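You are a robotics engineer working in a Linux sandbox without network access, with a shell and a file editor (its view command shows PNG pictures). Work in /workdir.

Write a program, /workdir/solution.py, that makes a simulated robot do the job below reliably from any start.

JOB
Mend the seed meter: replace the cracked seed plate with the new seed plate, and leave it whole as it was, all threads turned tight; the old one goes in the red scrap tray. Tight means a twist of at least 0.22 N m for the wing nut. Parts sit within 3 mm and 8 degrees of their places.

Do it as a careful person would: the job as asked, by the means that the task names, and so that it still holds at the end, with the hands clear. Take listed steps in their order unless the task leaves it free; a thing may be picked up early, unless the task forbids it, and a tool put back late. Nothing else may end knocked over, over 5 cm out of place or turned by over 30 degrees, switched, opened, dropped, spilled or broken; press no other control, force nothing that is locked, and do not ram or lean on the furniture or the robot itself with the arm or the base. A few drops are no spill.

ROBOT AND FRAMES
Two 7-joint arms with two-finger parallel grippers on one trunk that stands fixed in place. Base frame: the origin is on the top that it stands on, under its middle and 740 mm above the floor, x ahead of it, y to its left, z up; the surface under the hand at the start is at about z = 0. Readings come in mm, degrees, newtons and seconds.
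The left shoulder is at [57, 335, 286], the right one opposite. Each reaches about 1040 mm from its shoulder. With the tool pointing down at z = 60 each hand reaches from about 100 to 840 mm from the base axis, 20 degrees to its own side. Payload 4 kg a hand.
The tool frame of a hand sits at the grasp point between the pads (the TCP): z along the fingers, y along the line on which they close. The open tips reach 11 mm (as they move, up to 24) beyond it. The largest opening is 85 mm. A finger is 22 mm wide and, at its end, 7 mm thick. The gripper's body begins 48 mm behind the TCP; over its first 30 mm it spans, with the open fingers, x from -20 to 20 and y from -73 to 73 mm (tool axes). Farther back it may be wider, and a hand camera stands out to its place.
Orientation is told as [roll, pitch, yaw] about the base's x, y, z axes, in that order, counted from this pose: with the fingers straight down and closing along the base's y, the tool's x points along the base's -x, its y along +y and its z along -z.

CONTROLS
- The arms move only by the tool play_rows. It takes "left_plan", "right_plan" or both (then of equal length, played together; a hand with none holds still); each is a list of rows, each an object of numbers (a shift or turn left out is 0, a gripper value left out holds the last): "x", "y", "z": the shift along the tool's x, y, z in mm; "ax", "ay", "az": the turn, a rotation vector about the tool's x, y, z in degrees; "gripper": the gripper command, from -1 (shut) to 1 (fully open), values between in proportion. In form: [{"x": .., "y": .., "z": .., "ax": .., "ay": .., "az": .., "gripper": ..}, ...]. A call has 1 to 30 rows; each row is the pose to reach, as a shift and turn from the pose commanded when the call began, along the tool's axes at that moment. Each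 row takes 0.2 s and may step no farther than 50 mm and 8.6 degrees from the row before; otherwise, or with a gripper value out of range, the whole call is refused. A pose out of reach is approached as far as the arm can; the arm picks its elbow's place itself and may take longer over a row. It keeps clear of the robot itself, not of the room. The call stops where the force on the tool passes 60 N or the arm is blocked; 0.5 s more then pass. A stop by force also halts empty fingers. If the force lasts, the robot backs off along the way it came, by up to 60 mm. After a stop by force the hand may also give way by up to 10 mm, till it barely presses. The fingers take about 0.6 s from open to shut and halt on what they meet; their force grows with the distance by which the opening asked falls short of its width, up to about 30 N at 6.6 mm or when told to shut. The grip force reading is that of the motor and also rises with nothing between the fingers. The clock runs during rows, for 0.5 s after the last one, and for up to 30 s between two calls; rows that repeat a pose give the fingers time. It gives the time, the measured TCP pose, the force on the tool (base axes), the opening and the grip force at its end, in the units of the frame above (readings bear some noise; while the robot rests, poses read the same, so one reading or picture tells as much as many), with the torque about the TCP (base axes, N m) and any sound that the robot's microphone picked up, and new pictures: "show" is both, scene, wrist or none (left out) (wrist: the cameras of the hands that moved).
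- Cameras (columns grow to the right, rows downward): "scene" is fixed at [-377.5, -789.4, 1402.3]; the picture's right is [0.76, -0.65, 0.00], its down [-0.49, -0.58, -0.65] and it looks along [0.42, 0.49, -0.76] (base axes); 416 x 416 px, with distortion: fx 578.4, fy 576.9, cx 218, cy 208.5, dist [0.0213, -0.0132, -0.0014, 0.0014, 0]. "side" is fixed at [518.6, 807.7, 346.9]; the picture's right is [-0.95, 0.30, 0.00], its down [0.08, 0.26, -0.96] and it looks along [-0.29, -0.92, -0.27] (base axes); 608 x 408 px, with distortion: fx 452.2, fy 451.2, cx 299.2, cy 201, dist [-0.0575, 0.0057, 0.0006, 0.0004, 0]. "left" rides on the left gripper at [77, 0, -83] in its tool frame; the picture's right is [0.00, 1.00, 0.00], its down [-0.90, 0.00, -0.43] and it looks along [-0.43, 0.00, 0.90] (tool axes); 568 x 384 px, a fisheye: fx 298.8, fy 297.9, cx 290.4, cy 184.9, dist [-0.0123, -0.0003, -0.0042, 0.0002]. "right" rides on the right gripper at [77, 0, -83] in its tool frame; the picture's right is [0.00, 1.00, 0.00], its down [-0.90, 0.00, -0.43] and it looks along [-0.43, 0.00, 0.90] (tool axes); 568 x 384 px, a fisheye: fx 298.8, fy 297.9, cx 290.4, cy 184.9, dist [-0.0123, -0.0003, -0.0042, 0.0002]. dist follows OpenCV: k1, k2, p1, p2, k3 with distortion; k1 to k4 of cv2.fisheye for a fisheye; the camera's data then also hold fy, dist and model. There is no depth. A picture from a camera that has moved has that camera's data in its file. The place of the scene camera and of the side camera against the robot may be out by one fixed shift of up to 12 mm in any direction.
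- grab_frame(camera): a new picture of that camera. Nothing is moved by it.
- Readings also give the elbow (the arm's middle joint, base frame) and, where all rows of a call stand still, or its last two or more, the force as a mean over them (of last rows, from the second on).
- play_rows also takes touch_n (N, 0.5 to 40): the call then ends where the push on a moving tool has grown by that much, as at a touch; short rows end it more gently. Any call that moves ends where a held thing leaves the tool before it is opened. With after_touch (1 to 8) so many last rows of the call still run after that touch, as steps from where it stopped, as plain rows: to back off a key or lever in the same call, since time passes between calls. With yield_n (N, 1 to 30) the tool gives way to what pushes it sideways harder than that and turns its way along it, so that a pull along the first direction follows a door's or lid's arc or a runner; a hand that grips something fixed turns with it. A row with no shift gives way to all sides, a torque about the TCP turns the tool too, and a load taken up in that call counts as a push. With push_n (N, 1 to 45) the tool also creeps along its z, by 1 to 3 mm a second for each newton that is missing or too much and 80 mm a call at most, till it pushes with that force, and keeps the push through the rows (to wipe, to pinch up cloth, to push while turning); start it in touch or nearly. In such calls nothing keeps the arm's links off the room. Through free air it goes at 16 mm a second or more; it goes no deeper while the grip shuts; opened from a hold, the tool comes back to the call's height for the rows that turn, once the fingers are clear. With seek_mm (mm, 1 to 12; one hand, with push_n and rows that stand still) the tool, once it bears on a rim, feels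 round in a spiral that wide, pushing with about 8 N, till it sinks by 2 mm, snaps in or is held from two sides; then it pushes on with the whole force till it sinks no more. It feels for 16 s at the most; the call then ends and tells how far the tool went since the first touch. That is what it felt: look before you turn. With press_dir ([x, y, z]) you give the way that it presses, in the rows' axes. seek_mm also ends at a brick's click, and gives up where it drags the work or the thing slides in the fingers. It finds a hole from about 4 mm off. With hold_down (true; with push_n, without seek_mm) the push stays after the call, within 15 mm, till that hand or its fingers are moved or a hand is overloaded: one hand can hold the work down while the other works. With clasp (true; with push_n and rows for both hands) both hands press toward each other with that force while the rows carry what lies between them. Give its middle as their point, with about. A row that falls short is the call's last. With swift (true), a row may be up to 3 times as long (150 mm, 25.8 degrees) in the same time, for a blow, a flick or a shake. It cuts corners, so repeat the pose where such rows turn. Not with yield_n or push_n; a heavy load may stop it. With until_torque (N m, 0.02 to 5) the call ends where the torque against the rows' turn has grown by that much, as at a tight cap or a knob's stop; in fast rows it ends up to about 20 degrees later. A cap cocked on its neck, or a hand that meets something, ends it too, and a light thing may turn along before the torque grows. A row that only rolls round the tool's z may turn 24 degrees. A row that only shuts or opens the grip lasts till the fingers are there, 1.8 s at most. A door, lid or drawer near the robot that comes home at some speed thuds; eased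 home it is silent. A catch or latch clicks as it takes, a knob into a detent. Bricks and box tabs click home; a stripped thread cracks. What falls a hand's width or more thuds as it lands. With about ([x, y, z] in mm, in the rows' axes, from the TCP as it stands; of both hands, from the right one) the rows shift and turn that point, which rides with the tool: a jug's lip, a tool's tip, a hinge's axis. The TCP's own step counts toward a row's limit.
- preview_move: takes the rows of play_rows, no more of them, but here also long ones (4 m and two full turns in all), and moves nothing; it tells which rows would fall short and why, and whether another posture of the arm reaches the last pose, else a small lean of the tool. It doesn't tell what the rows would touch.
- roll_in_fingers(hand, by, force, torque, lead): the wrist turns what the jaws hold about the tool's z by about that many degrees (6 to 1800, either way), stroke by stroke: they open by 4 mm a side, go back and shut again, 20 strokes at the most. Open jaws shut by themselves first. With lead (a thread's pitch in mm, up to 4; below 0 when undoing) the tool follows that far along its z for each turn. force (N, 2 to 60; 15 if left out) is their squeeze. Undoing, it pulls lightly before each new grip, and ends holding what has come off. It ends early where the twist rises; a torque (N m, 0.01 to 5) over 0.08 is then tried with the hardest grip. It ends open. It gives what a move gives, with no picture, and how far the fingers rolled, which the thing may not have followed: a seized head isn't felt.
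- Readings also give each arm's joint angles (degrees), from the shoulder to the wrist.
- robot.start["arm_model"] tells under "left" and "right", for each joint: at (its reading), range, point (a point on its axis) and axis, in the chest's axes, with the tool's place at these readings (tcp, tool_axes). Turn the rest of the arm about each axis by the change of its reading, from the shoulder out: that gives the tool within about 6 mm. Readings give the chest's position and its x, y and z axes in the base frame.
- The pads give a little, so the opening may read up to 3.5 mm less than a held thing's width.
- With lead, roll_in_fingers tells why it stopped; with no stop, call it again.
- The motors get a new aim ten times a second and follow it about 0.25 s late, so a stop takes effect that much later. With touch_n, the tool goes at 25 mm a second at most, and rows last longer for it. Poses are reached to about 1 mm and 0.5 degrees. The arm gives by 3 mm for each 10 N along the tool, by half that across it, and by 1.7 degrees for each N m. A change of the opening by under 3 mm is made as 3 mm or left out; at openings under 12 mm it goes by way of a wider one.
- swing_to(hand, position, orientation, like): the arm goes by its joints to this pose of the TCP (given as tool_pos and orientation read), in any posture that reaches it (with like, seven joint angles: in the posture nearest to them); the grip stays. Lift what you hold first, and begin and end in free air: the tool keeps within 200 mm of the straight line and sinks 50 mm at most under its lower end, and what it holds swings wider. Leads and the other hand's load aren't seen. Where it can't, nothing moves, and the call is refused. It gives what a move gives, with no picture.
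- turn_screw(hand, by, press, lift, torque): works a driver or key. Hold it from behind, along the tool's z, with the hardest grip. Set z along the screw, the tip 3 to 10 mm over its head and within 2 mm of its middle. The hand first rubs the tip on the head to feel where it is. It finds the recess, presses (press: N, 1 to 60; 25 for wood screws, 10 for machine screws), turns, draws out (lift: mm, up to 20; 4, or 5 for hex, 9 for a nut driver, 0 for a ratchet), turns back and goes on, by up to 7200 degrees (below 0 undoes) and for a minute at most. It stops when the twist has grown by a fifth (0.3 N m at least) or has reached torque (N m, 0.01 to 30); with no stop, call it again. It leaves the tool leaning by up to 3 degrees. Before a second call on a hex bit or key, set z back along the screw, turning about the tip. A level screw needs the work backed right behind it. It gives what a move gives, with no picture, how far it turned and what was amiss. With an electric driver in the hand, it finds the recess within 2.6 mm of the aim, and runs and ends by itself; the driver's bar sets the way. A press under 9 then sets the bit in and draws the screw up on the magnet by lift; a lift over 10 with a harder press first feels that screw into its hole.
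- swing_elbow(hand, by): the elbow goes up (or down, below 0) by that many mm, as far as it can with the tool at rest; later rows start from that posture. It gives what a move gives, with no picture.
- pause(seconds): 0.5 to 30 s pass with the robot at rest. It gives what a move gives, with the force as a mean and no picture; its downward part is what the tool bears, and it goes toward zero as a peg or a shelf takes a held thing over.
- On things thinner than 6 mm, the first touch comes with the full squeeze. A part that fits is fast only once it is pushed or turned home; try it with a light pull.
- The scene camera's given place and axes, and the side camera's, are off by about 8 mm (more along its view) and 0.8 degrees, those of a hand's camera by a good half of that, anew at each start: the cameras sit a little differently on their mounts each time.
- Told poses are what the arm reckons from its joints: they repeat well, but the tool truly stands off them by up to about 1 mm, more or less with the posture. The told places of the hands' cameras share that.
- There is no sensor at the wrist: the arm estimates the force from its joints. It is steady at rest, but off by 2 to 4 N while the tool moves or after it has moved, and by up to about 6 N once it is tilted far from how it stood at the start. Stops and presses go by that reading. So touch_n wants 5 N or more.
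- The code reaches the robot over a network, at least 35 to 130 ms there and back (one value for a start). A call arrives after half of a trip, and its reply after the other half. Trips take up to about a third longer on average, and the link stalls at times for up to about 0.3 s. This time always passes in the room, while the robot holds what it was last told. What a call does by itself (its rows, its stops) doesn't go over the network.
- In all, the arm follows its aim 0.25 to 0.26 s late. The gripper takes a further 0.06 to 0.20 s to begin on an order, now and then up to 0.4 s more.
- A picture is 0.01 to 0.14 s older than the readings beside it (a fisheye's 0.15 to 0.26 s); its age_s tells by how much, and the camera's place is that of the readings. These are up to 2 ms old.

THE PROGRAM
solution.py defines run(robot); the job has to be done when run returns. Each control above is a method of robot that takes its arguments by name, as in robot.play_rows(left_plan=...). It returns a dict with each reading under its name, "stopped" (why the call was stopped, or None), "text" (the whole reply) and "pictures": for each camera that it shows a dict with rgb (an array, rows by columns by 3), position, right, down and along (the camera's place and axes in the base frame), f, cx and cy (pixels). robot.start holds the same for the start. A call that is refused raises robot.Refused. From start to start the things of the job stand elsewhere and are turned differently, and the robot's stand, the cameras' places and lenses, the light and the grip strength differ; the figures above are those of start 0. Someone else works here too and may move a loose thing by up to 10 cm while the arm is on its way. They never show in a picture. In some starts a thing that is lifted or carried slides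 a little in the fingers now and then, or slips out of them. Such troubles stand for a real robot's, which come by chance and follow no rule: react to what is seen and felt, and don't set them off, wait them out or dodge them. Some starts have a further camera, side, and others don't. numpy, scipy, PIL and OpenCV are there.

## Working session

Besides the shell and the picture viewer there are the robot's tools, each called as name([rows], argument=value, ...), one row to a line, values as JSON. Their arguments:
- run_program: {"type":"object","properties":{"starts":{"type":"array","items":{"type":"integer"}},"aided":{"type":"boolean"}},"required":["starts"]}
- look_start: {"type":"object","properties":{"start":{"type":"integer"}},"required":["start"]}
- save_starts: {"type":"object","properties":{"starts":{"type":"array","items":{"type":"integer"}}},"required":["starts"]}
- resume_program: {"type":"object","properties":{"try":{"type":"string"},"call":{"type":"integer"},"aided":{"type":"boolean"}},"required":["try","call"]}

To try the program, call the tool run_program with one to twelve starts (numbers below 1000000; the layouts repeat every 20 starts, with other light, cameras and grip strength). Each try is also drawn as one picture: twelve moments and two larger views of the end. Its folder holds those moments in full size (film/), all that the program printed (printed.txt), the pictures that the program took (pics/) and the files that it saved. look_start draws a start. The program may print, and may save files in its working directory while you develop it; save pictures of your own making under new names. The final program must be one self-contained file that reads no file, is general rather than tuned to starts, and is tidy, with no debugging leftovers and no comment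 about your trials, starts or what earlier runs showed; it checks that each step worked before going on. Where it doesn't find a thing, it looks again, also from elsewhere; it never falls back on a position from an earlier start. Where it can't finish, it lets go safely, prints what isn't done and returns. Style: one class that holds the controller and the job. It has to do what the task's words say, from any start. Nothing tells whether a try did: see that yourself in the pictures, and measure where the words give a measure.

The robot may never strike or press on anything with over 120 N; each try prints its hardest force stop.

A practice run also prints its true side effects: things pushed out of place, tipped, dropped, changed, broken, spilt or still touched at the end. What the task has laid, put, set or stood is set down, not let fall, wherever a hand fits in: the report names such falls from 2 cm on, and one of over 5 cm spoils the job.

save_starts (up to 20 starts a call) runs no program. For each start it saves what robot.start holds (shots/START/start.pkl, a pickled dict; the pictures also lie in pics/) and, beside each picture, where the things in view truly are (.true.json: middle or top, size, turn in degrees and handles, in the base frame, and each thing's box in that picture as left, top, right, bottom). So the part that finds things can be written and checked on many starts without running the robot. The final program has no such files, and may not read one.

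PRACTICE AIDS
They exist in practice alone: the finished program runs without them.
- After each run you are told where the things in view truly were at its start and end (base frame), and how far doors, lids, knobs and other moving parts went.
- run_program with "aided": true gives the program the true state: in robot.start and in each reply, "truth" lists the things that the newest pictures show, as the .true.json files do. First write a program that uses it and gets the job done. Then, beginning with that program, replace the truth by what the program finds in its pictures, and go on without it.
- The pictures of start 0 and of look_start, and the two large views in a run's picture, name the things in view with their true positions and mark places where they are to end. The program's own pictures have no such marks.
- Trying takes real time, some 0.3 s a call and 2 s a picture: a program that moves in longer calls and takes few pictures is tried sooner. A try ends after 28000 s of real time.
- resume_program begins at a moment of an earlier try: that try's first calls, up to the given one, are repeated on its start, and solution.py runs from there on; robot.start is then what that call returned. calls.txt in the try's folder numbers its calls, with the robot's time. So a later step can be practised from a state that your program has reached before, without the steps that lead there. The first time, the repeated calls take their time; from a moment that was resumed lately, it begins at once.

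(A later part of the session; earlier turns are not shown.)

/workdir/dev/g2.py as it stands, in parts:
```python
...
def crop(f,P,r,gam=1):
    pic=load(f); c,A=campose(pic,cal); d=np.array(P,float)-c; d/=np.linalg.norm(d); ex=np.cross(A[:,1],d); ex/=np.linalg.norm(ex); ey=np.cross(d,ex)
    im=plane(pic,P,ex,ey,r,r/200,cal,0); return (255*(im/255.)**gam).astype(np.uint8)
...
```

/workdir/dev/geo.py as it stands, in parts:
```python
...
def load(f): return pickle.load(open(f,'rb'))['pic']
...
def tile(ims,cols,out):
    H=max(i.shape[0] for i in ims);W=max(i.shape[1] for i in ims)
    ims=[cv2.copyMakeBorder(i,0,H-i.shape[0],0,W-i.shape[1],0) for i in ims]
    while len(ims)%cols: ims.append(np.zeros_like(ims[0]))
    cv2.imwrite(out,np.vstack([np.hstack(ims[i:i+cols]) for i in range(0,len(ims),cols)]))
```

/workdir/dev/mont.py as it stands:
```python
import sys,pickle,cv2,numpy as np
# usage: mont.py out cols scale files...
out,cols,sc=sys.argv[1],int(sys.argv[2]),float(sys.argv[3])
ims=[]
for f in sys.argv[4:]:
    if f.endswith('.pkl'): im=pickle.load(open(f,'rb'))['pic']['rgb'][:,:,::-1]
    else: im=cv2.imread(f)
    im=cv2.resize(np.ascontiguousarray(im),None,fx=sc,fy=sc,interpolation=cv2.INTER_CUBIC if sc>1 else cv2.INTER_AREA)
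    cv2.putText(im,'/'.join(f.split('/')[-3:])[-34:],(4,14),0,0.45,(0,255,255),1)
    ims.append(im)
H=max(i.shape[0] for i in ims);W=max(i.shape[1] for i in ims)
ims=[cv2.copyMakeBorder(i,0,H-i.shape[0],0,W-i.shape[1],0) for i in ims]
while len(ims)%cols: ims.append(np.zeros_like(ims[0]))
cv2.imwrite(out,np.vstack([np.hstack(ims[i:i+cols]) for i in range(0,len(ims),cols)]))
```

View /workdir/runs/009_start1/film.png

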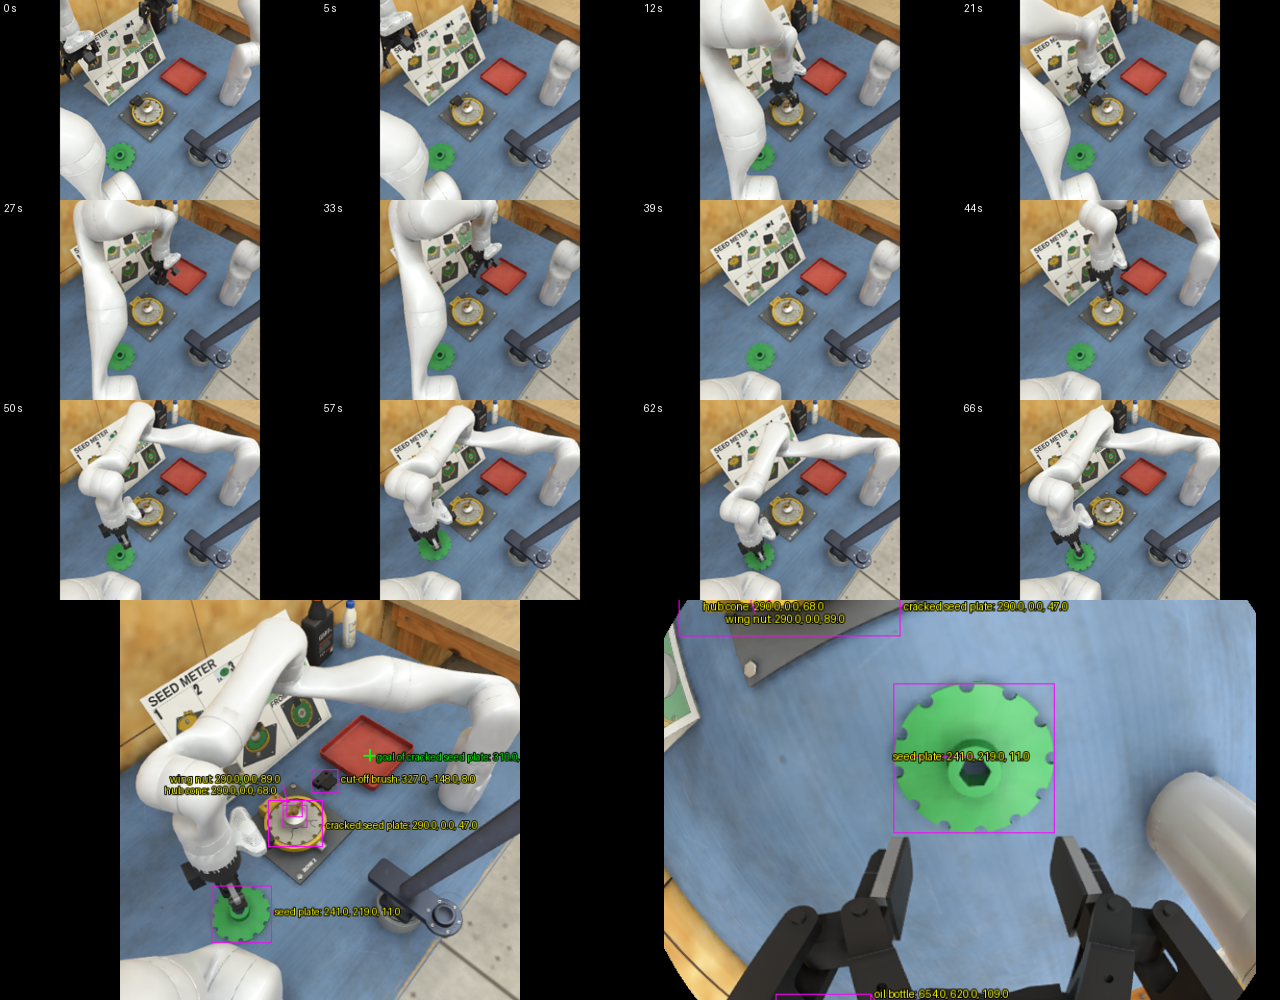

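```bash
cd /workdir; for d in runs/009_*; do echo $d $(stat -c '%y' $d/survey.pkl | cut -c12-19) $(stat -c '%y' $d/brush_t.pkl | cut -c12-19) $(stat -c '%y' $d/printed.txt | cut -c12-19) $(ls $d/pics | head -1) $(stat -c '%y' $d/pics/$(ls $d/pics | head -1) | cut -c12-19) $(tail -1 $d/printed.txt | cut -c1-30); done; cat runs/004_start0/printed.txt | cut -c1-260 | head -40; python3 - <<'E'
import json,glob,numpy as np
for i in range(20):
    T={}
    for f in glob.glob(f'shots/{i}/pics/*.true.json')+glob.glob(f'shots/{i}/*.true.json'):
        j=json.load(open(f)); j=j['things'] if isinstance(j,dict) else j
        for t in j:
            if 'centre' in t: T[t['name']]=t
    if i==0: print(list(T))
    p=np.array(T['seed plate']['centre'][:2]); m=np.array(T['wing nut']['centre'][:2])
    print(i,m,p,'dL',round(np.linalg.norm(p-[60,330])),'dR',round(np.linalg.norm(p-[60,-330])),'dMast',round(np.linalg.norm(p)),[ (t['centre'],t['yaw']) for n,t in T.items() if 'leaf' in n or 'sheet' in n or 'instr' in n])
E
```

```text
runs/009_start1 19:14:39 19:15:26 19:16:42 000_left.json 00:00:00 real 131
runs/009_start11 19:14:38 19:15:26 19:16:15 000_left.json 00:00:00 real 104
runs/009_start12 19:15:07 19:15:52 19:29:33 000_left.json 00:00:00 real 876
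runs/009_start15 19:15:06 19:16:06 19:17:15 000_left.json 00:00:00 real 136
runs/009_start17 19:15:51 19:16:41 19:17:46 000_left.json 00:00:00 real 139
runs/009_start2 19:15:45 19:16:45 19:17:22 000_left.json 00:00:00 low t 54.3 rel [-179.
runs/009_start3 19:15:06 19:16:04 19:16:47 000_left.json 00:00:00 low t 51.7 rel [-224.
runs/009_start4 19:14:39 19:15:27 19:16:47 000_left.json 00:00:00 real 136
runs/009_start5 19:14:40 19:15:41 19:16:37 000_left.json 00:00:00 real 126
runs/009_start8 19:15:09 19:15:58 19:16:42 000_left.json 00:00:00 low t 46.8 rel [-247.
 t 8.8 pos [290.5, 49.5, 106.4] ori [0.0, 0.0, -67.5] F [-0.4, 0.1, 1.6] T [-0.04, -0.05, -0.02] w 58.4 gf 0.1 J [9.4, 40.5, -61.2, 117.3, 47.0, 51.2, 150.2] stop None
turn 0 t 12.7 pos [290.2, 50.1, 107.6] ori [0.1, -0.2, 113.0] F [0.9, 5.9, -6.0] T [-0.11, 0.07, -0.12] w 17.2 gf 30.0 J [97.6, 41.7, 71.7, 120.2, -49.3, 56.3, 68.5] stop None
   rise 1.2 real 31
   truth ([290.0, 50.0, 90.0], 90.0, 0)
turn 1 t 20.0 pos [290.0, 50.7, 108.2] ori [0.2, -0.2, 112.9] F [-0.9, 5.2, -5.7] T [0.37, 0.09, -0.05] w 17.2 gf 29.5 J [97.4, 41.5, 71.6, 120.2, -49.0, 56.3, 68.5] stop None
   rise 1.1 real 56
turn 2 t 27.3 pos [289.8, 50.8, 108.4] ori [0.2, -0.2, 112.9] F [-1.1, 4.3, -4.4] T [0.41, 0.13, -0.05] w 17.2 gf 29.8 J [97.4, 41.3, 71.4, 120.2, -48.8, 56.2, 68.3] stop None
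   rise 1.0 real 80
turn 3 t 34.9 pos [289.7, 50.8, 109.3] ori [0.1, -0.3, 112.8] F [-0.8, 5.1, -2.3] T [0.2, 0.03, -0.09] w 17.2 gf 30.0 J [97.4, 41.1, 71.3, 120.1, -48.5, 56.0, 68.0] stop None
   rise 1.3 real 104
turn 4 t 42.4 pos [290.0, 50.4, 109.7] ori [0.0, 0.2, 112.7] F [-2.7, 4.9, -4.3] T [0.2, -0.28, -0.04] w 17.2 gf 29.6 J [97.7, 40.8, 71.4, 120.4, -48.7, 55.6, 68.3] stop None
   rise 0.9 real 125
   truth ([290.0, 50.0, 92.0], 90.0, 0)
turn 5 t 49.9 pos [289.9, 50.8, 110.5] ori [0.3, -0.1, 113.0] F [0.4, 6.2, -4.4] T [0.06, 0.09, -0.12] w 17.2 gf 29.9 J [97.4, 40.8, 71.4, 120.1, -48.4, 56.2, 67.9] stop None
   rise 1.1 real 149
turn 6 t 57.2 pos [289.8, 50.3, 110.9] ori [0.1, -0.1, 113.0] F [-0.4, 4.2, -5.9] T [0.27, -0.08, -0.1] w 17.2 gf 30.2 J [97.6, 40.7, 71.3, 120.1, -48.2, 56.0, 67.5] stop None
   rise 0.9 real 168
turn 7 t 64.7 pos [289.9, 50.7, 111.6] ori [0.1, -0.1, 113.0] F [-0.5, 6.2, -4.7] T [0.17, 0.09, -0.1] w 17.2 gf 30.1 J [97.5, 40.5, 71.2, 120.2, -48.0, 55.8, 67.4] stop None
   rise 1.4 real 185
turn 8 t 72.4 pos [289.8, 50.5, 112.3] ori [0.1, -0.2, 112.8] F [0.2, 5.0, -2.8] T [0.26, 0.35, -0.06] w 17.2 gf 29.9 J [97.4, 40.3, 70.9, 119.9, -47.5, 55.9, 67.1] stop None
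   rise 0.9 real 201
   truth ([290.0, 50.0, 95.0], 90.0, 0)
turn 9 t 80.1 pos [289.8, 50.9, 112.7] ori [0.1, -0.1, 113.0] F [-0.3, 5.4, -2.6] T [0.2, 0.21, -0.02] w 17.2 gf 29.4 J [97.5, 40.0, 70.9, 120.1, -47.4, 55.6, 66.9] stop None
   rise 0.7 real 219
turn 10 t 87.2 pos [289.9, 50.6, 113.7] ori [0.2, -0.1, 112.9] F [-0.4, 5.0, -3.3] T [0.17, 0.29, -0.02] w 17.2 gf 29.7 J [97.4, 40.0, 71.0, 119.9, -47.4, 55.9, 67.0] stop None
   rise 0.4 real 235
turn 11 t 94.8 pos [290.0, 50.8, 114.0] ori [0.2, -0.2, 112.7] F [-0.9, 5.7, -3.1] T [0.08, 0.13, -0.14] w 17.2 gf 29.7 J [97.4, 39.8, 70.8, 119.9, -47.0, 55.8, 66.8] stop None
   rise 0.9 real 250
turn 12 t 102.9 pos [290.4, 50.3, 116.2] ori [0.1, 0.3, 112.3] F [-0.7, -1.0, 0.9] T [0.21, -0.06, -0.04] w 16.8 gf 29.6 J [97.4, 39.1, 70.5, 120.0, -46.6, 55.2, 66.8] stop None
   rise 2.7 real 268
   truth ([290.0, 50.0, 99.0], 89.0, 0)
pull t 105.1 pos [291.5, 49.9, 120.7] ori [0.1, 0.2, 112.2] F [0.2, -0.5, -0.8] T [0.09, -0.02, -0.01] w 16.8 gf 29.7 J [97.6, 38.7, 70.9, 119.5, -45.8, 55.8, 66.2] stop None
   truth ([291.0, 50.0, 103.0], 89.0, 0)
time_s: 105.1
left_tool_pos: [291.5, 49.9, 120.7]
left_orientation: [0.1, 0.2, 112.2]
left_force: [0.2, -0.5, -0.8]
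left_mean force: [0.07, -2.07, -0.41]
left_wrist_torque: [0.09, -0.02, -0.01]
left_gripper_width: 16.8
['seed plate', 'cut-off brush', 'hub cone', 'wing nut', 'cracked seed plate', 'leaflet', 'red scrap tray']
0 [290.  50.] [243. 304.] dL 185 dR 660 dMast 389 [([601.0, -11.0, 133.0], -91.0)]
1 [290.   0.] [240. 218.] dL 212 dR 577 dMast 324 [([562.0, -122.0, 133.0], -90.0)]
2 [290.   0.] [242. 229.] dL 208 dR 588 dMast 333 [([592.0, -61.0, 133.0], -84.0)]
3 [290. -50.] [129. 171.] dL 173 dR 506 dMast 214 [([572.0, -138.0, 133.0], -78.0)]
4 [240. -50.] [ 72. 144.] dL 186 dR 474 dMast 161 [([515.0, -56.0, 133.0], -77.0)]
5 [290.  50.] [328. 414.] dL 281 dR 791 dMast 528 [([548.0, -14.0, 133.0], -97.0)]
6 [290. -50.] [164. 170.] dL 191 dR 511 dMast 236 [([534.0, 69.0, 133.0], -89.0)]
7 [290.  50.] [275. 247.] dL 230 dR 616 dMast 370 [([555.0, 83.0, 133.0], -77.0)]
8 [290. 100.] [217. 417.] dL 179 dR 763 dMast 470 [([579.0, 122.0, 133.0], -84.0)]
9 [240.   0.] [301. 266.] dL 249 dR 643 dMast 402 [([548.0, -62.0, 133.0], -84.0)]
10 [290.  50.] [217. 289.] dL 162 dR 639 dMast 361 [([552.0, 163.0, 133.0], -72.0)]
11 [190. -50.] [244. 153.] dL 255 dR 517 dMast 288 [([472.0, -166.0, 133.0], -101.0)]
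12 [240. 100.] [ 14. 147.] dL 189 dR 479 dMast 148 [([491.0, -24.0, 133.0], -95.0)]
13 [ 290. -100.] [187. 157.] dL 215 dR 503 dMast 244 [([534.0, -185.0, 133.0], -91.0)]
14 [290.   0.] [217. 170.] dL 224 dR 524 dMast 276 [([570.0, 109.0, 133.0], -96.0)]
15 [ 190. -100.] [199. 173.] dL 210 dR 522 dMast 264 [([501.0, -38.0, 133.0], -88.0)]
16 [290. 100.] [278. 342.] dL 218 dR 706 dMast 441 [([550.0, 102.0, 133.0], -89.0)]
17 [190.  50.] [230. 419.] dL 192 dR 768 dMast 478 [([449.0, 12.0, 133.0], -100.0)]
18 [190.  50.] [197. 345.] dL 138 dR 689 dMast 397 [([458.0, 79.0, 133.0], -94.0)]
19 [290.  50.] [246. 278.] dL 193 dR 636 dMast 371 [([581.0, -41.0, 133.0], -89.0)]
```

```bash
cd /workdir; cat > dev/crop.py <<'E'
import sys; sys.path.insert(0,'dev')
from geo import *
# crop.py out cols scale half file:u,v ...
out,cols,sc,half=sys.argv[1],int(sys.argv[2]),float(sys.argv[3]),int(sys.argv[4]); ims=[]
for a in sys.argv[5:]:
    f,uv=a.split(':'); u,v=map(int,uv.split(',')); im=load(f)['rgb']
    im=cv2.copyMakeBorder(im,half,half,half,half,0)[v:v+2*half,u:u+2*half,::-1]
    im=(255*(im/255.)**.7).astype(np.uint8)
    im=cv2.resize(im,None,fx=sc,fy=sc,interpolation=cv2.INTER_CUBIC); cv2.putText(im,f[-22:],(4,14),0,.45,(0,255,255),1); ims.append(im)
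tile(ims,cols,out)
E
python3 dev/mont.py v/a.png 4 0.7 runs/005_start0/{cone_1,cone_2,brush_1,brush_2,parts_0,parts_1,parts_2,empty_1,empty_2,empty_3}.pkl runs/003_start0/a{1,2,3}.pkl runs/006_start0/{nut_held0,nut_held1,cone_held0,cone_held1,brush_held1,new_held1,new_in}.pkl
python3 - <<'E'
import pickle
for i in range(20):
    s=pickle.load(open(f'/workdir/shots/{i}/start.pkl','rb'))
    print(i,[round(x) for x in s['pictures']['side']['position']],[round(x) for x in s['pictures']['scene']['position']],end=' | ')
E
```

```text
0 [519, 808, 347] [-378, -789, 1402] | 1 [124, -829, 379] [-84, 340, 857] | 2 [-272, 532, 483] [183, -653, 735] | 3 [-705, 528, 664] [-152, 338, 830] | 4 [-846, 523, 476] [-403, 256, 763] | 5 [-18, 913, 361] [-245, -319, 821] | 6 [-263, -1170, 446] [-376, 748, 852] | 7 [-2, -750, 348] [-326, 346, 1127] | 8 [111, -703, 450] [-284, 806, 1037] | 9 [128, -826, 459] [-762, 842, 1137] | 10 [0, -1489, 579] [284, -630, 705] | 11 [-1120, -934, 518] [-535, -693, 920] | 12 [493, -760, 416] [-250, 1436, 1104] | 13 [-311, 520, 368] [-303, 553, 1036] | 14 [-20, 1049, 658] [-329, 706, 1517] | 15 [409, -923, 410] [-104, 338, 862] | 16 [394, -676, 535] [-97, 564, 787] | 17 [-496, -404, 475] [-415, 1066, 1377] | 18 [-371, 678, 344] [-427, 860, 1438] | 19 [38, -771, 324] [-310, -849, 1392] | 
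```

View /workdir/v/a.png

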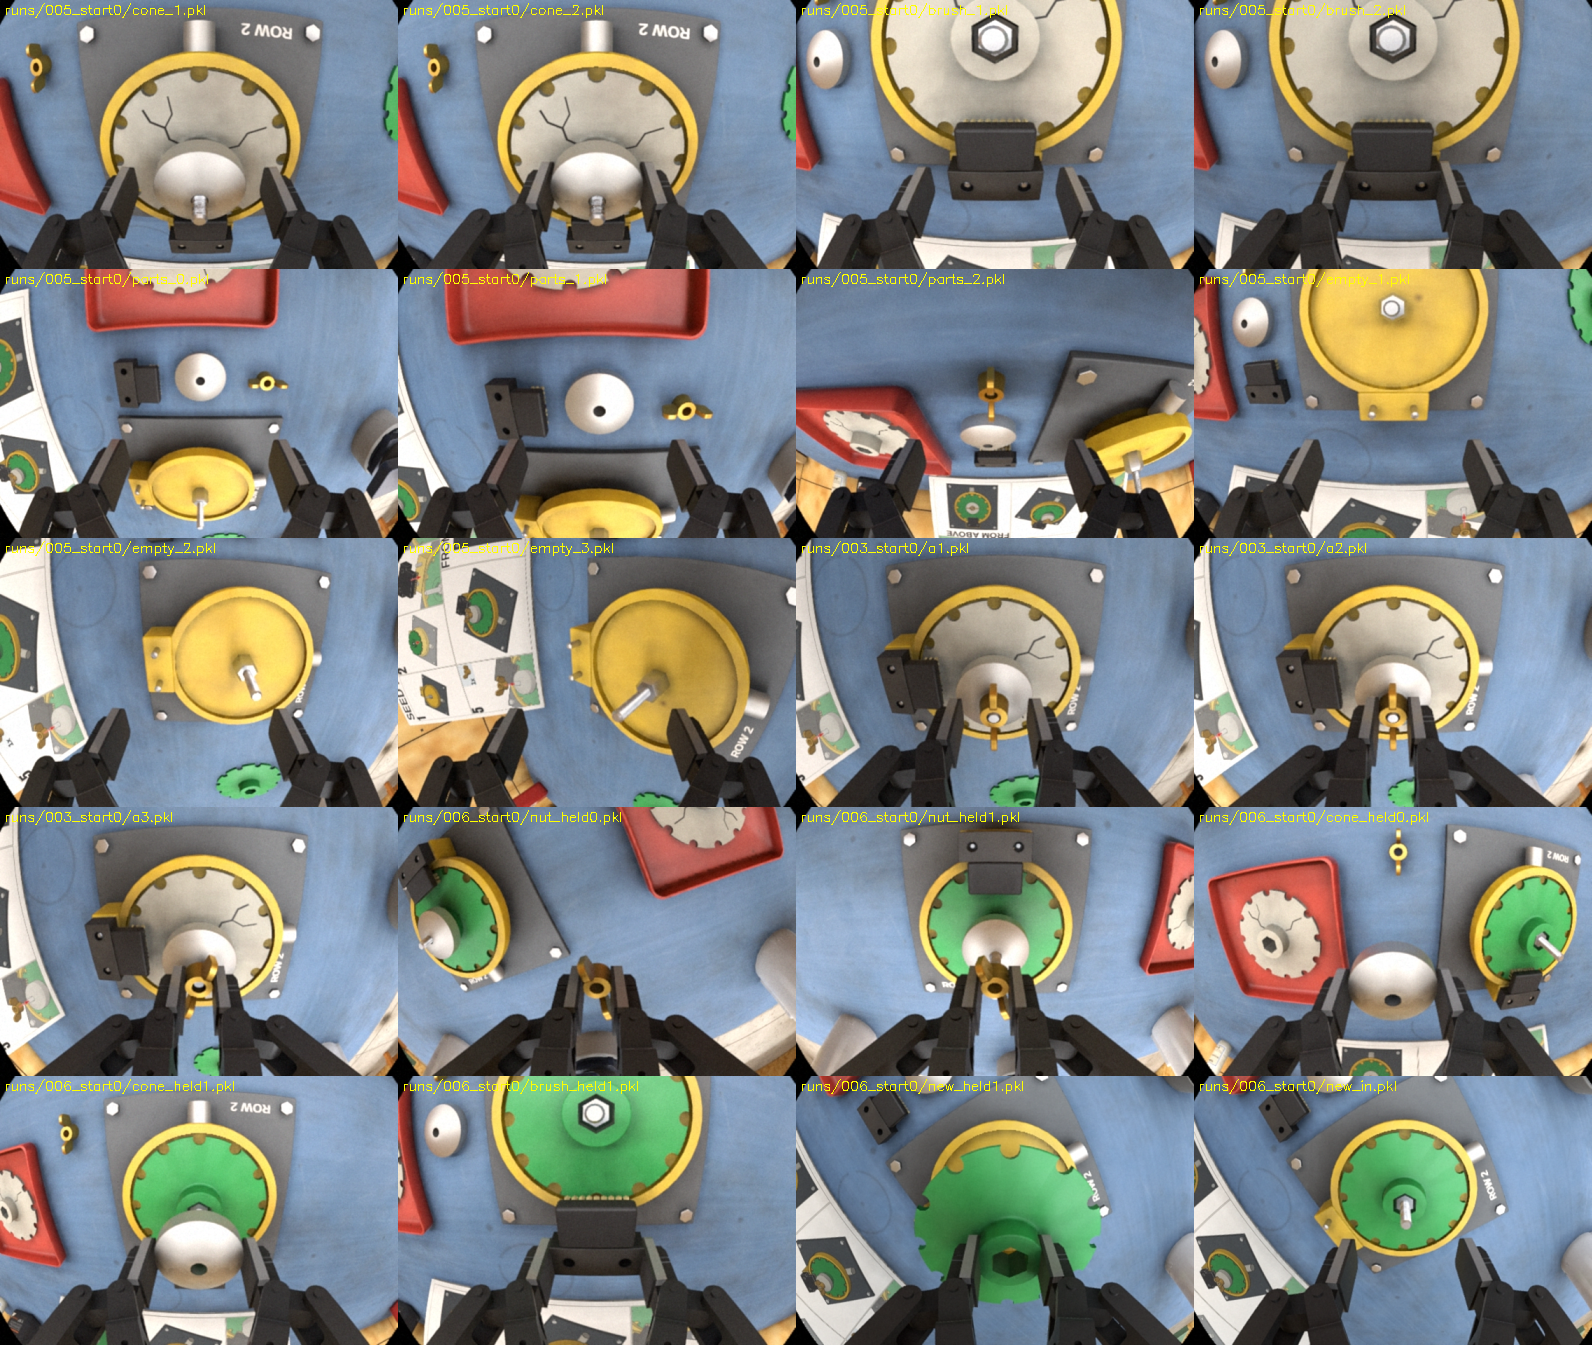

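```bash
cd /workdir; python3 dev/crop.py v/a.png 4 3.2 62 runs/005_start0/nut_rel.pkl:287,255 runs/005_start0/parts_1.pkl:412,205 runs/005_start0/parts_2.pkl:280,200 runs/006_start0/nut_held0.pkl:283,255 runs/003_start0/a3.pkl:283,255 runs/009_start1/brush_h0.pkl:292,60 runs/009_start1/brush_t.pkl:520,125 runs/009_start1/cal1.pkl:292,205 runs/005_start0/parts_1.pkl:172,198 runs/005_start0/parts_1.pkl:288,192 runs/005_start0/empty_3.pkl:215,228 runs/005_start0/empty_2.pkl:232,175; python3 dev/mont.py v/b.png 3 1 runs/002_start0/{m1,m2,m3,m4,m5,p1}.pkl
```

```text
(no output)
```

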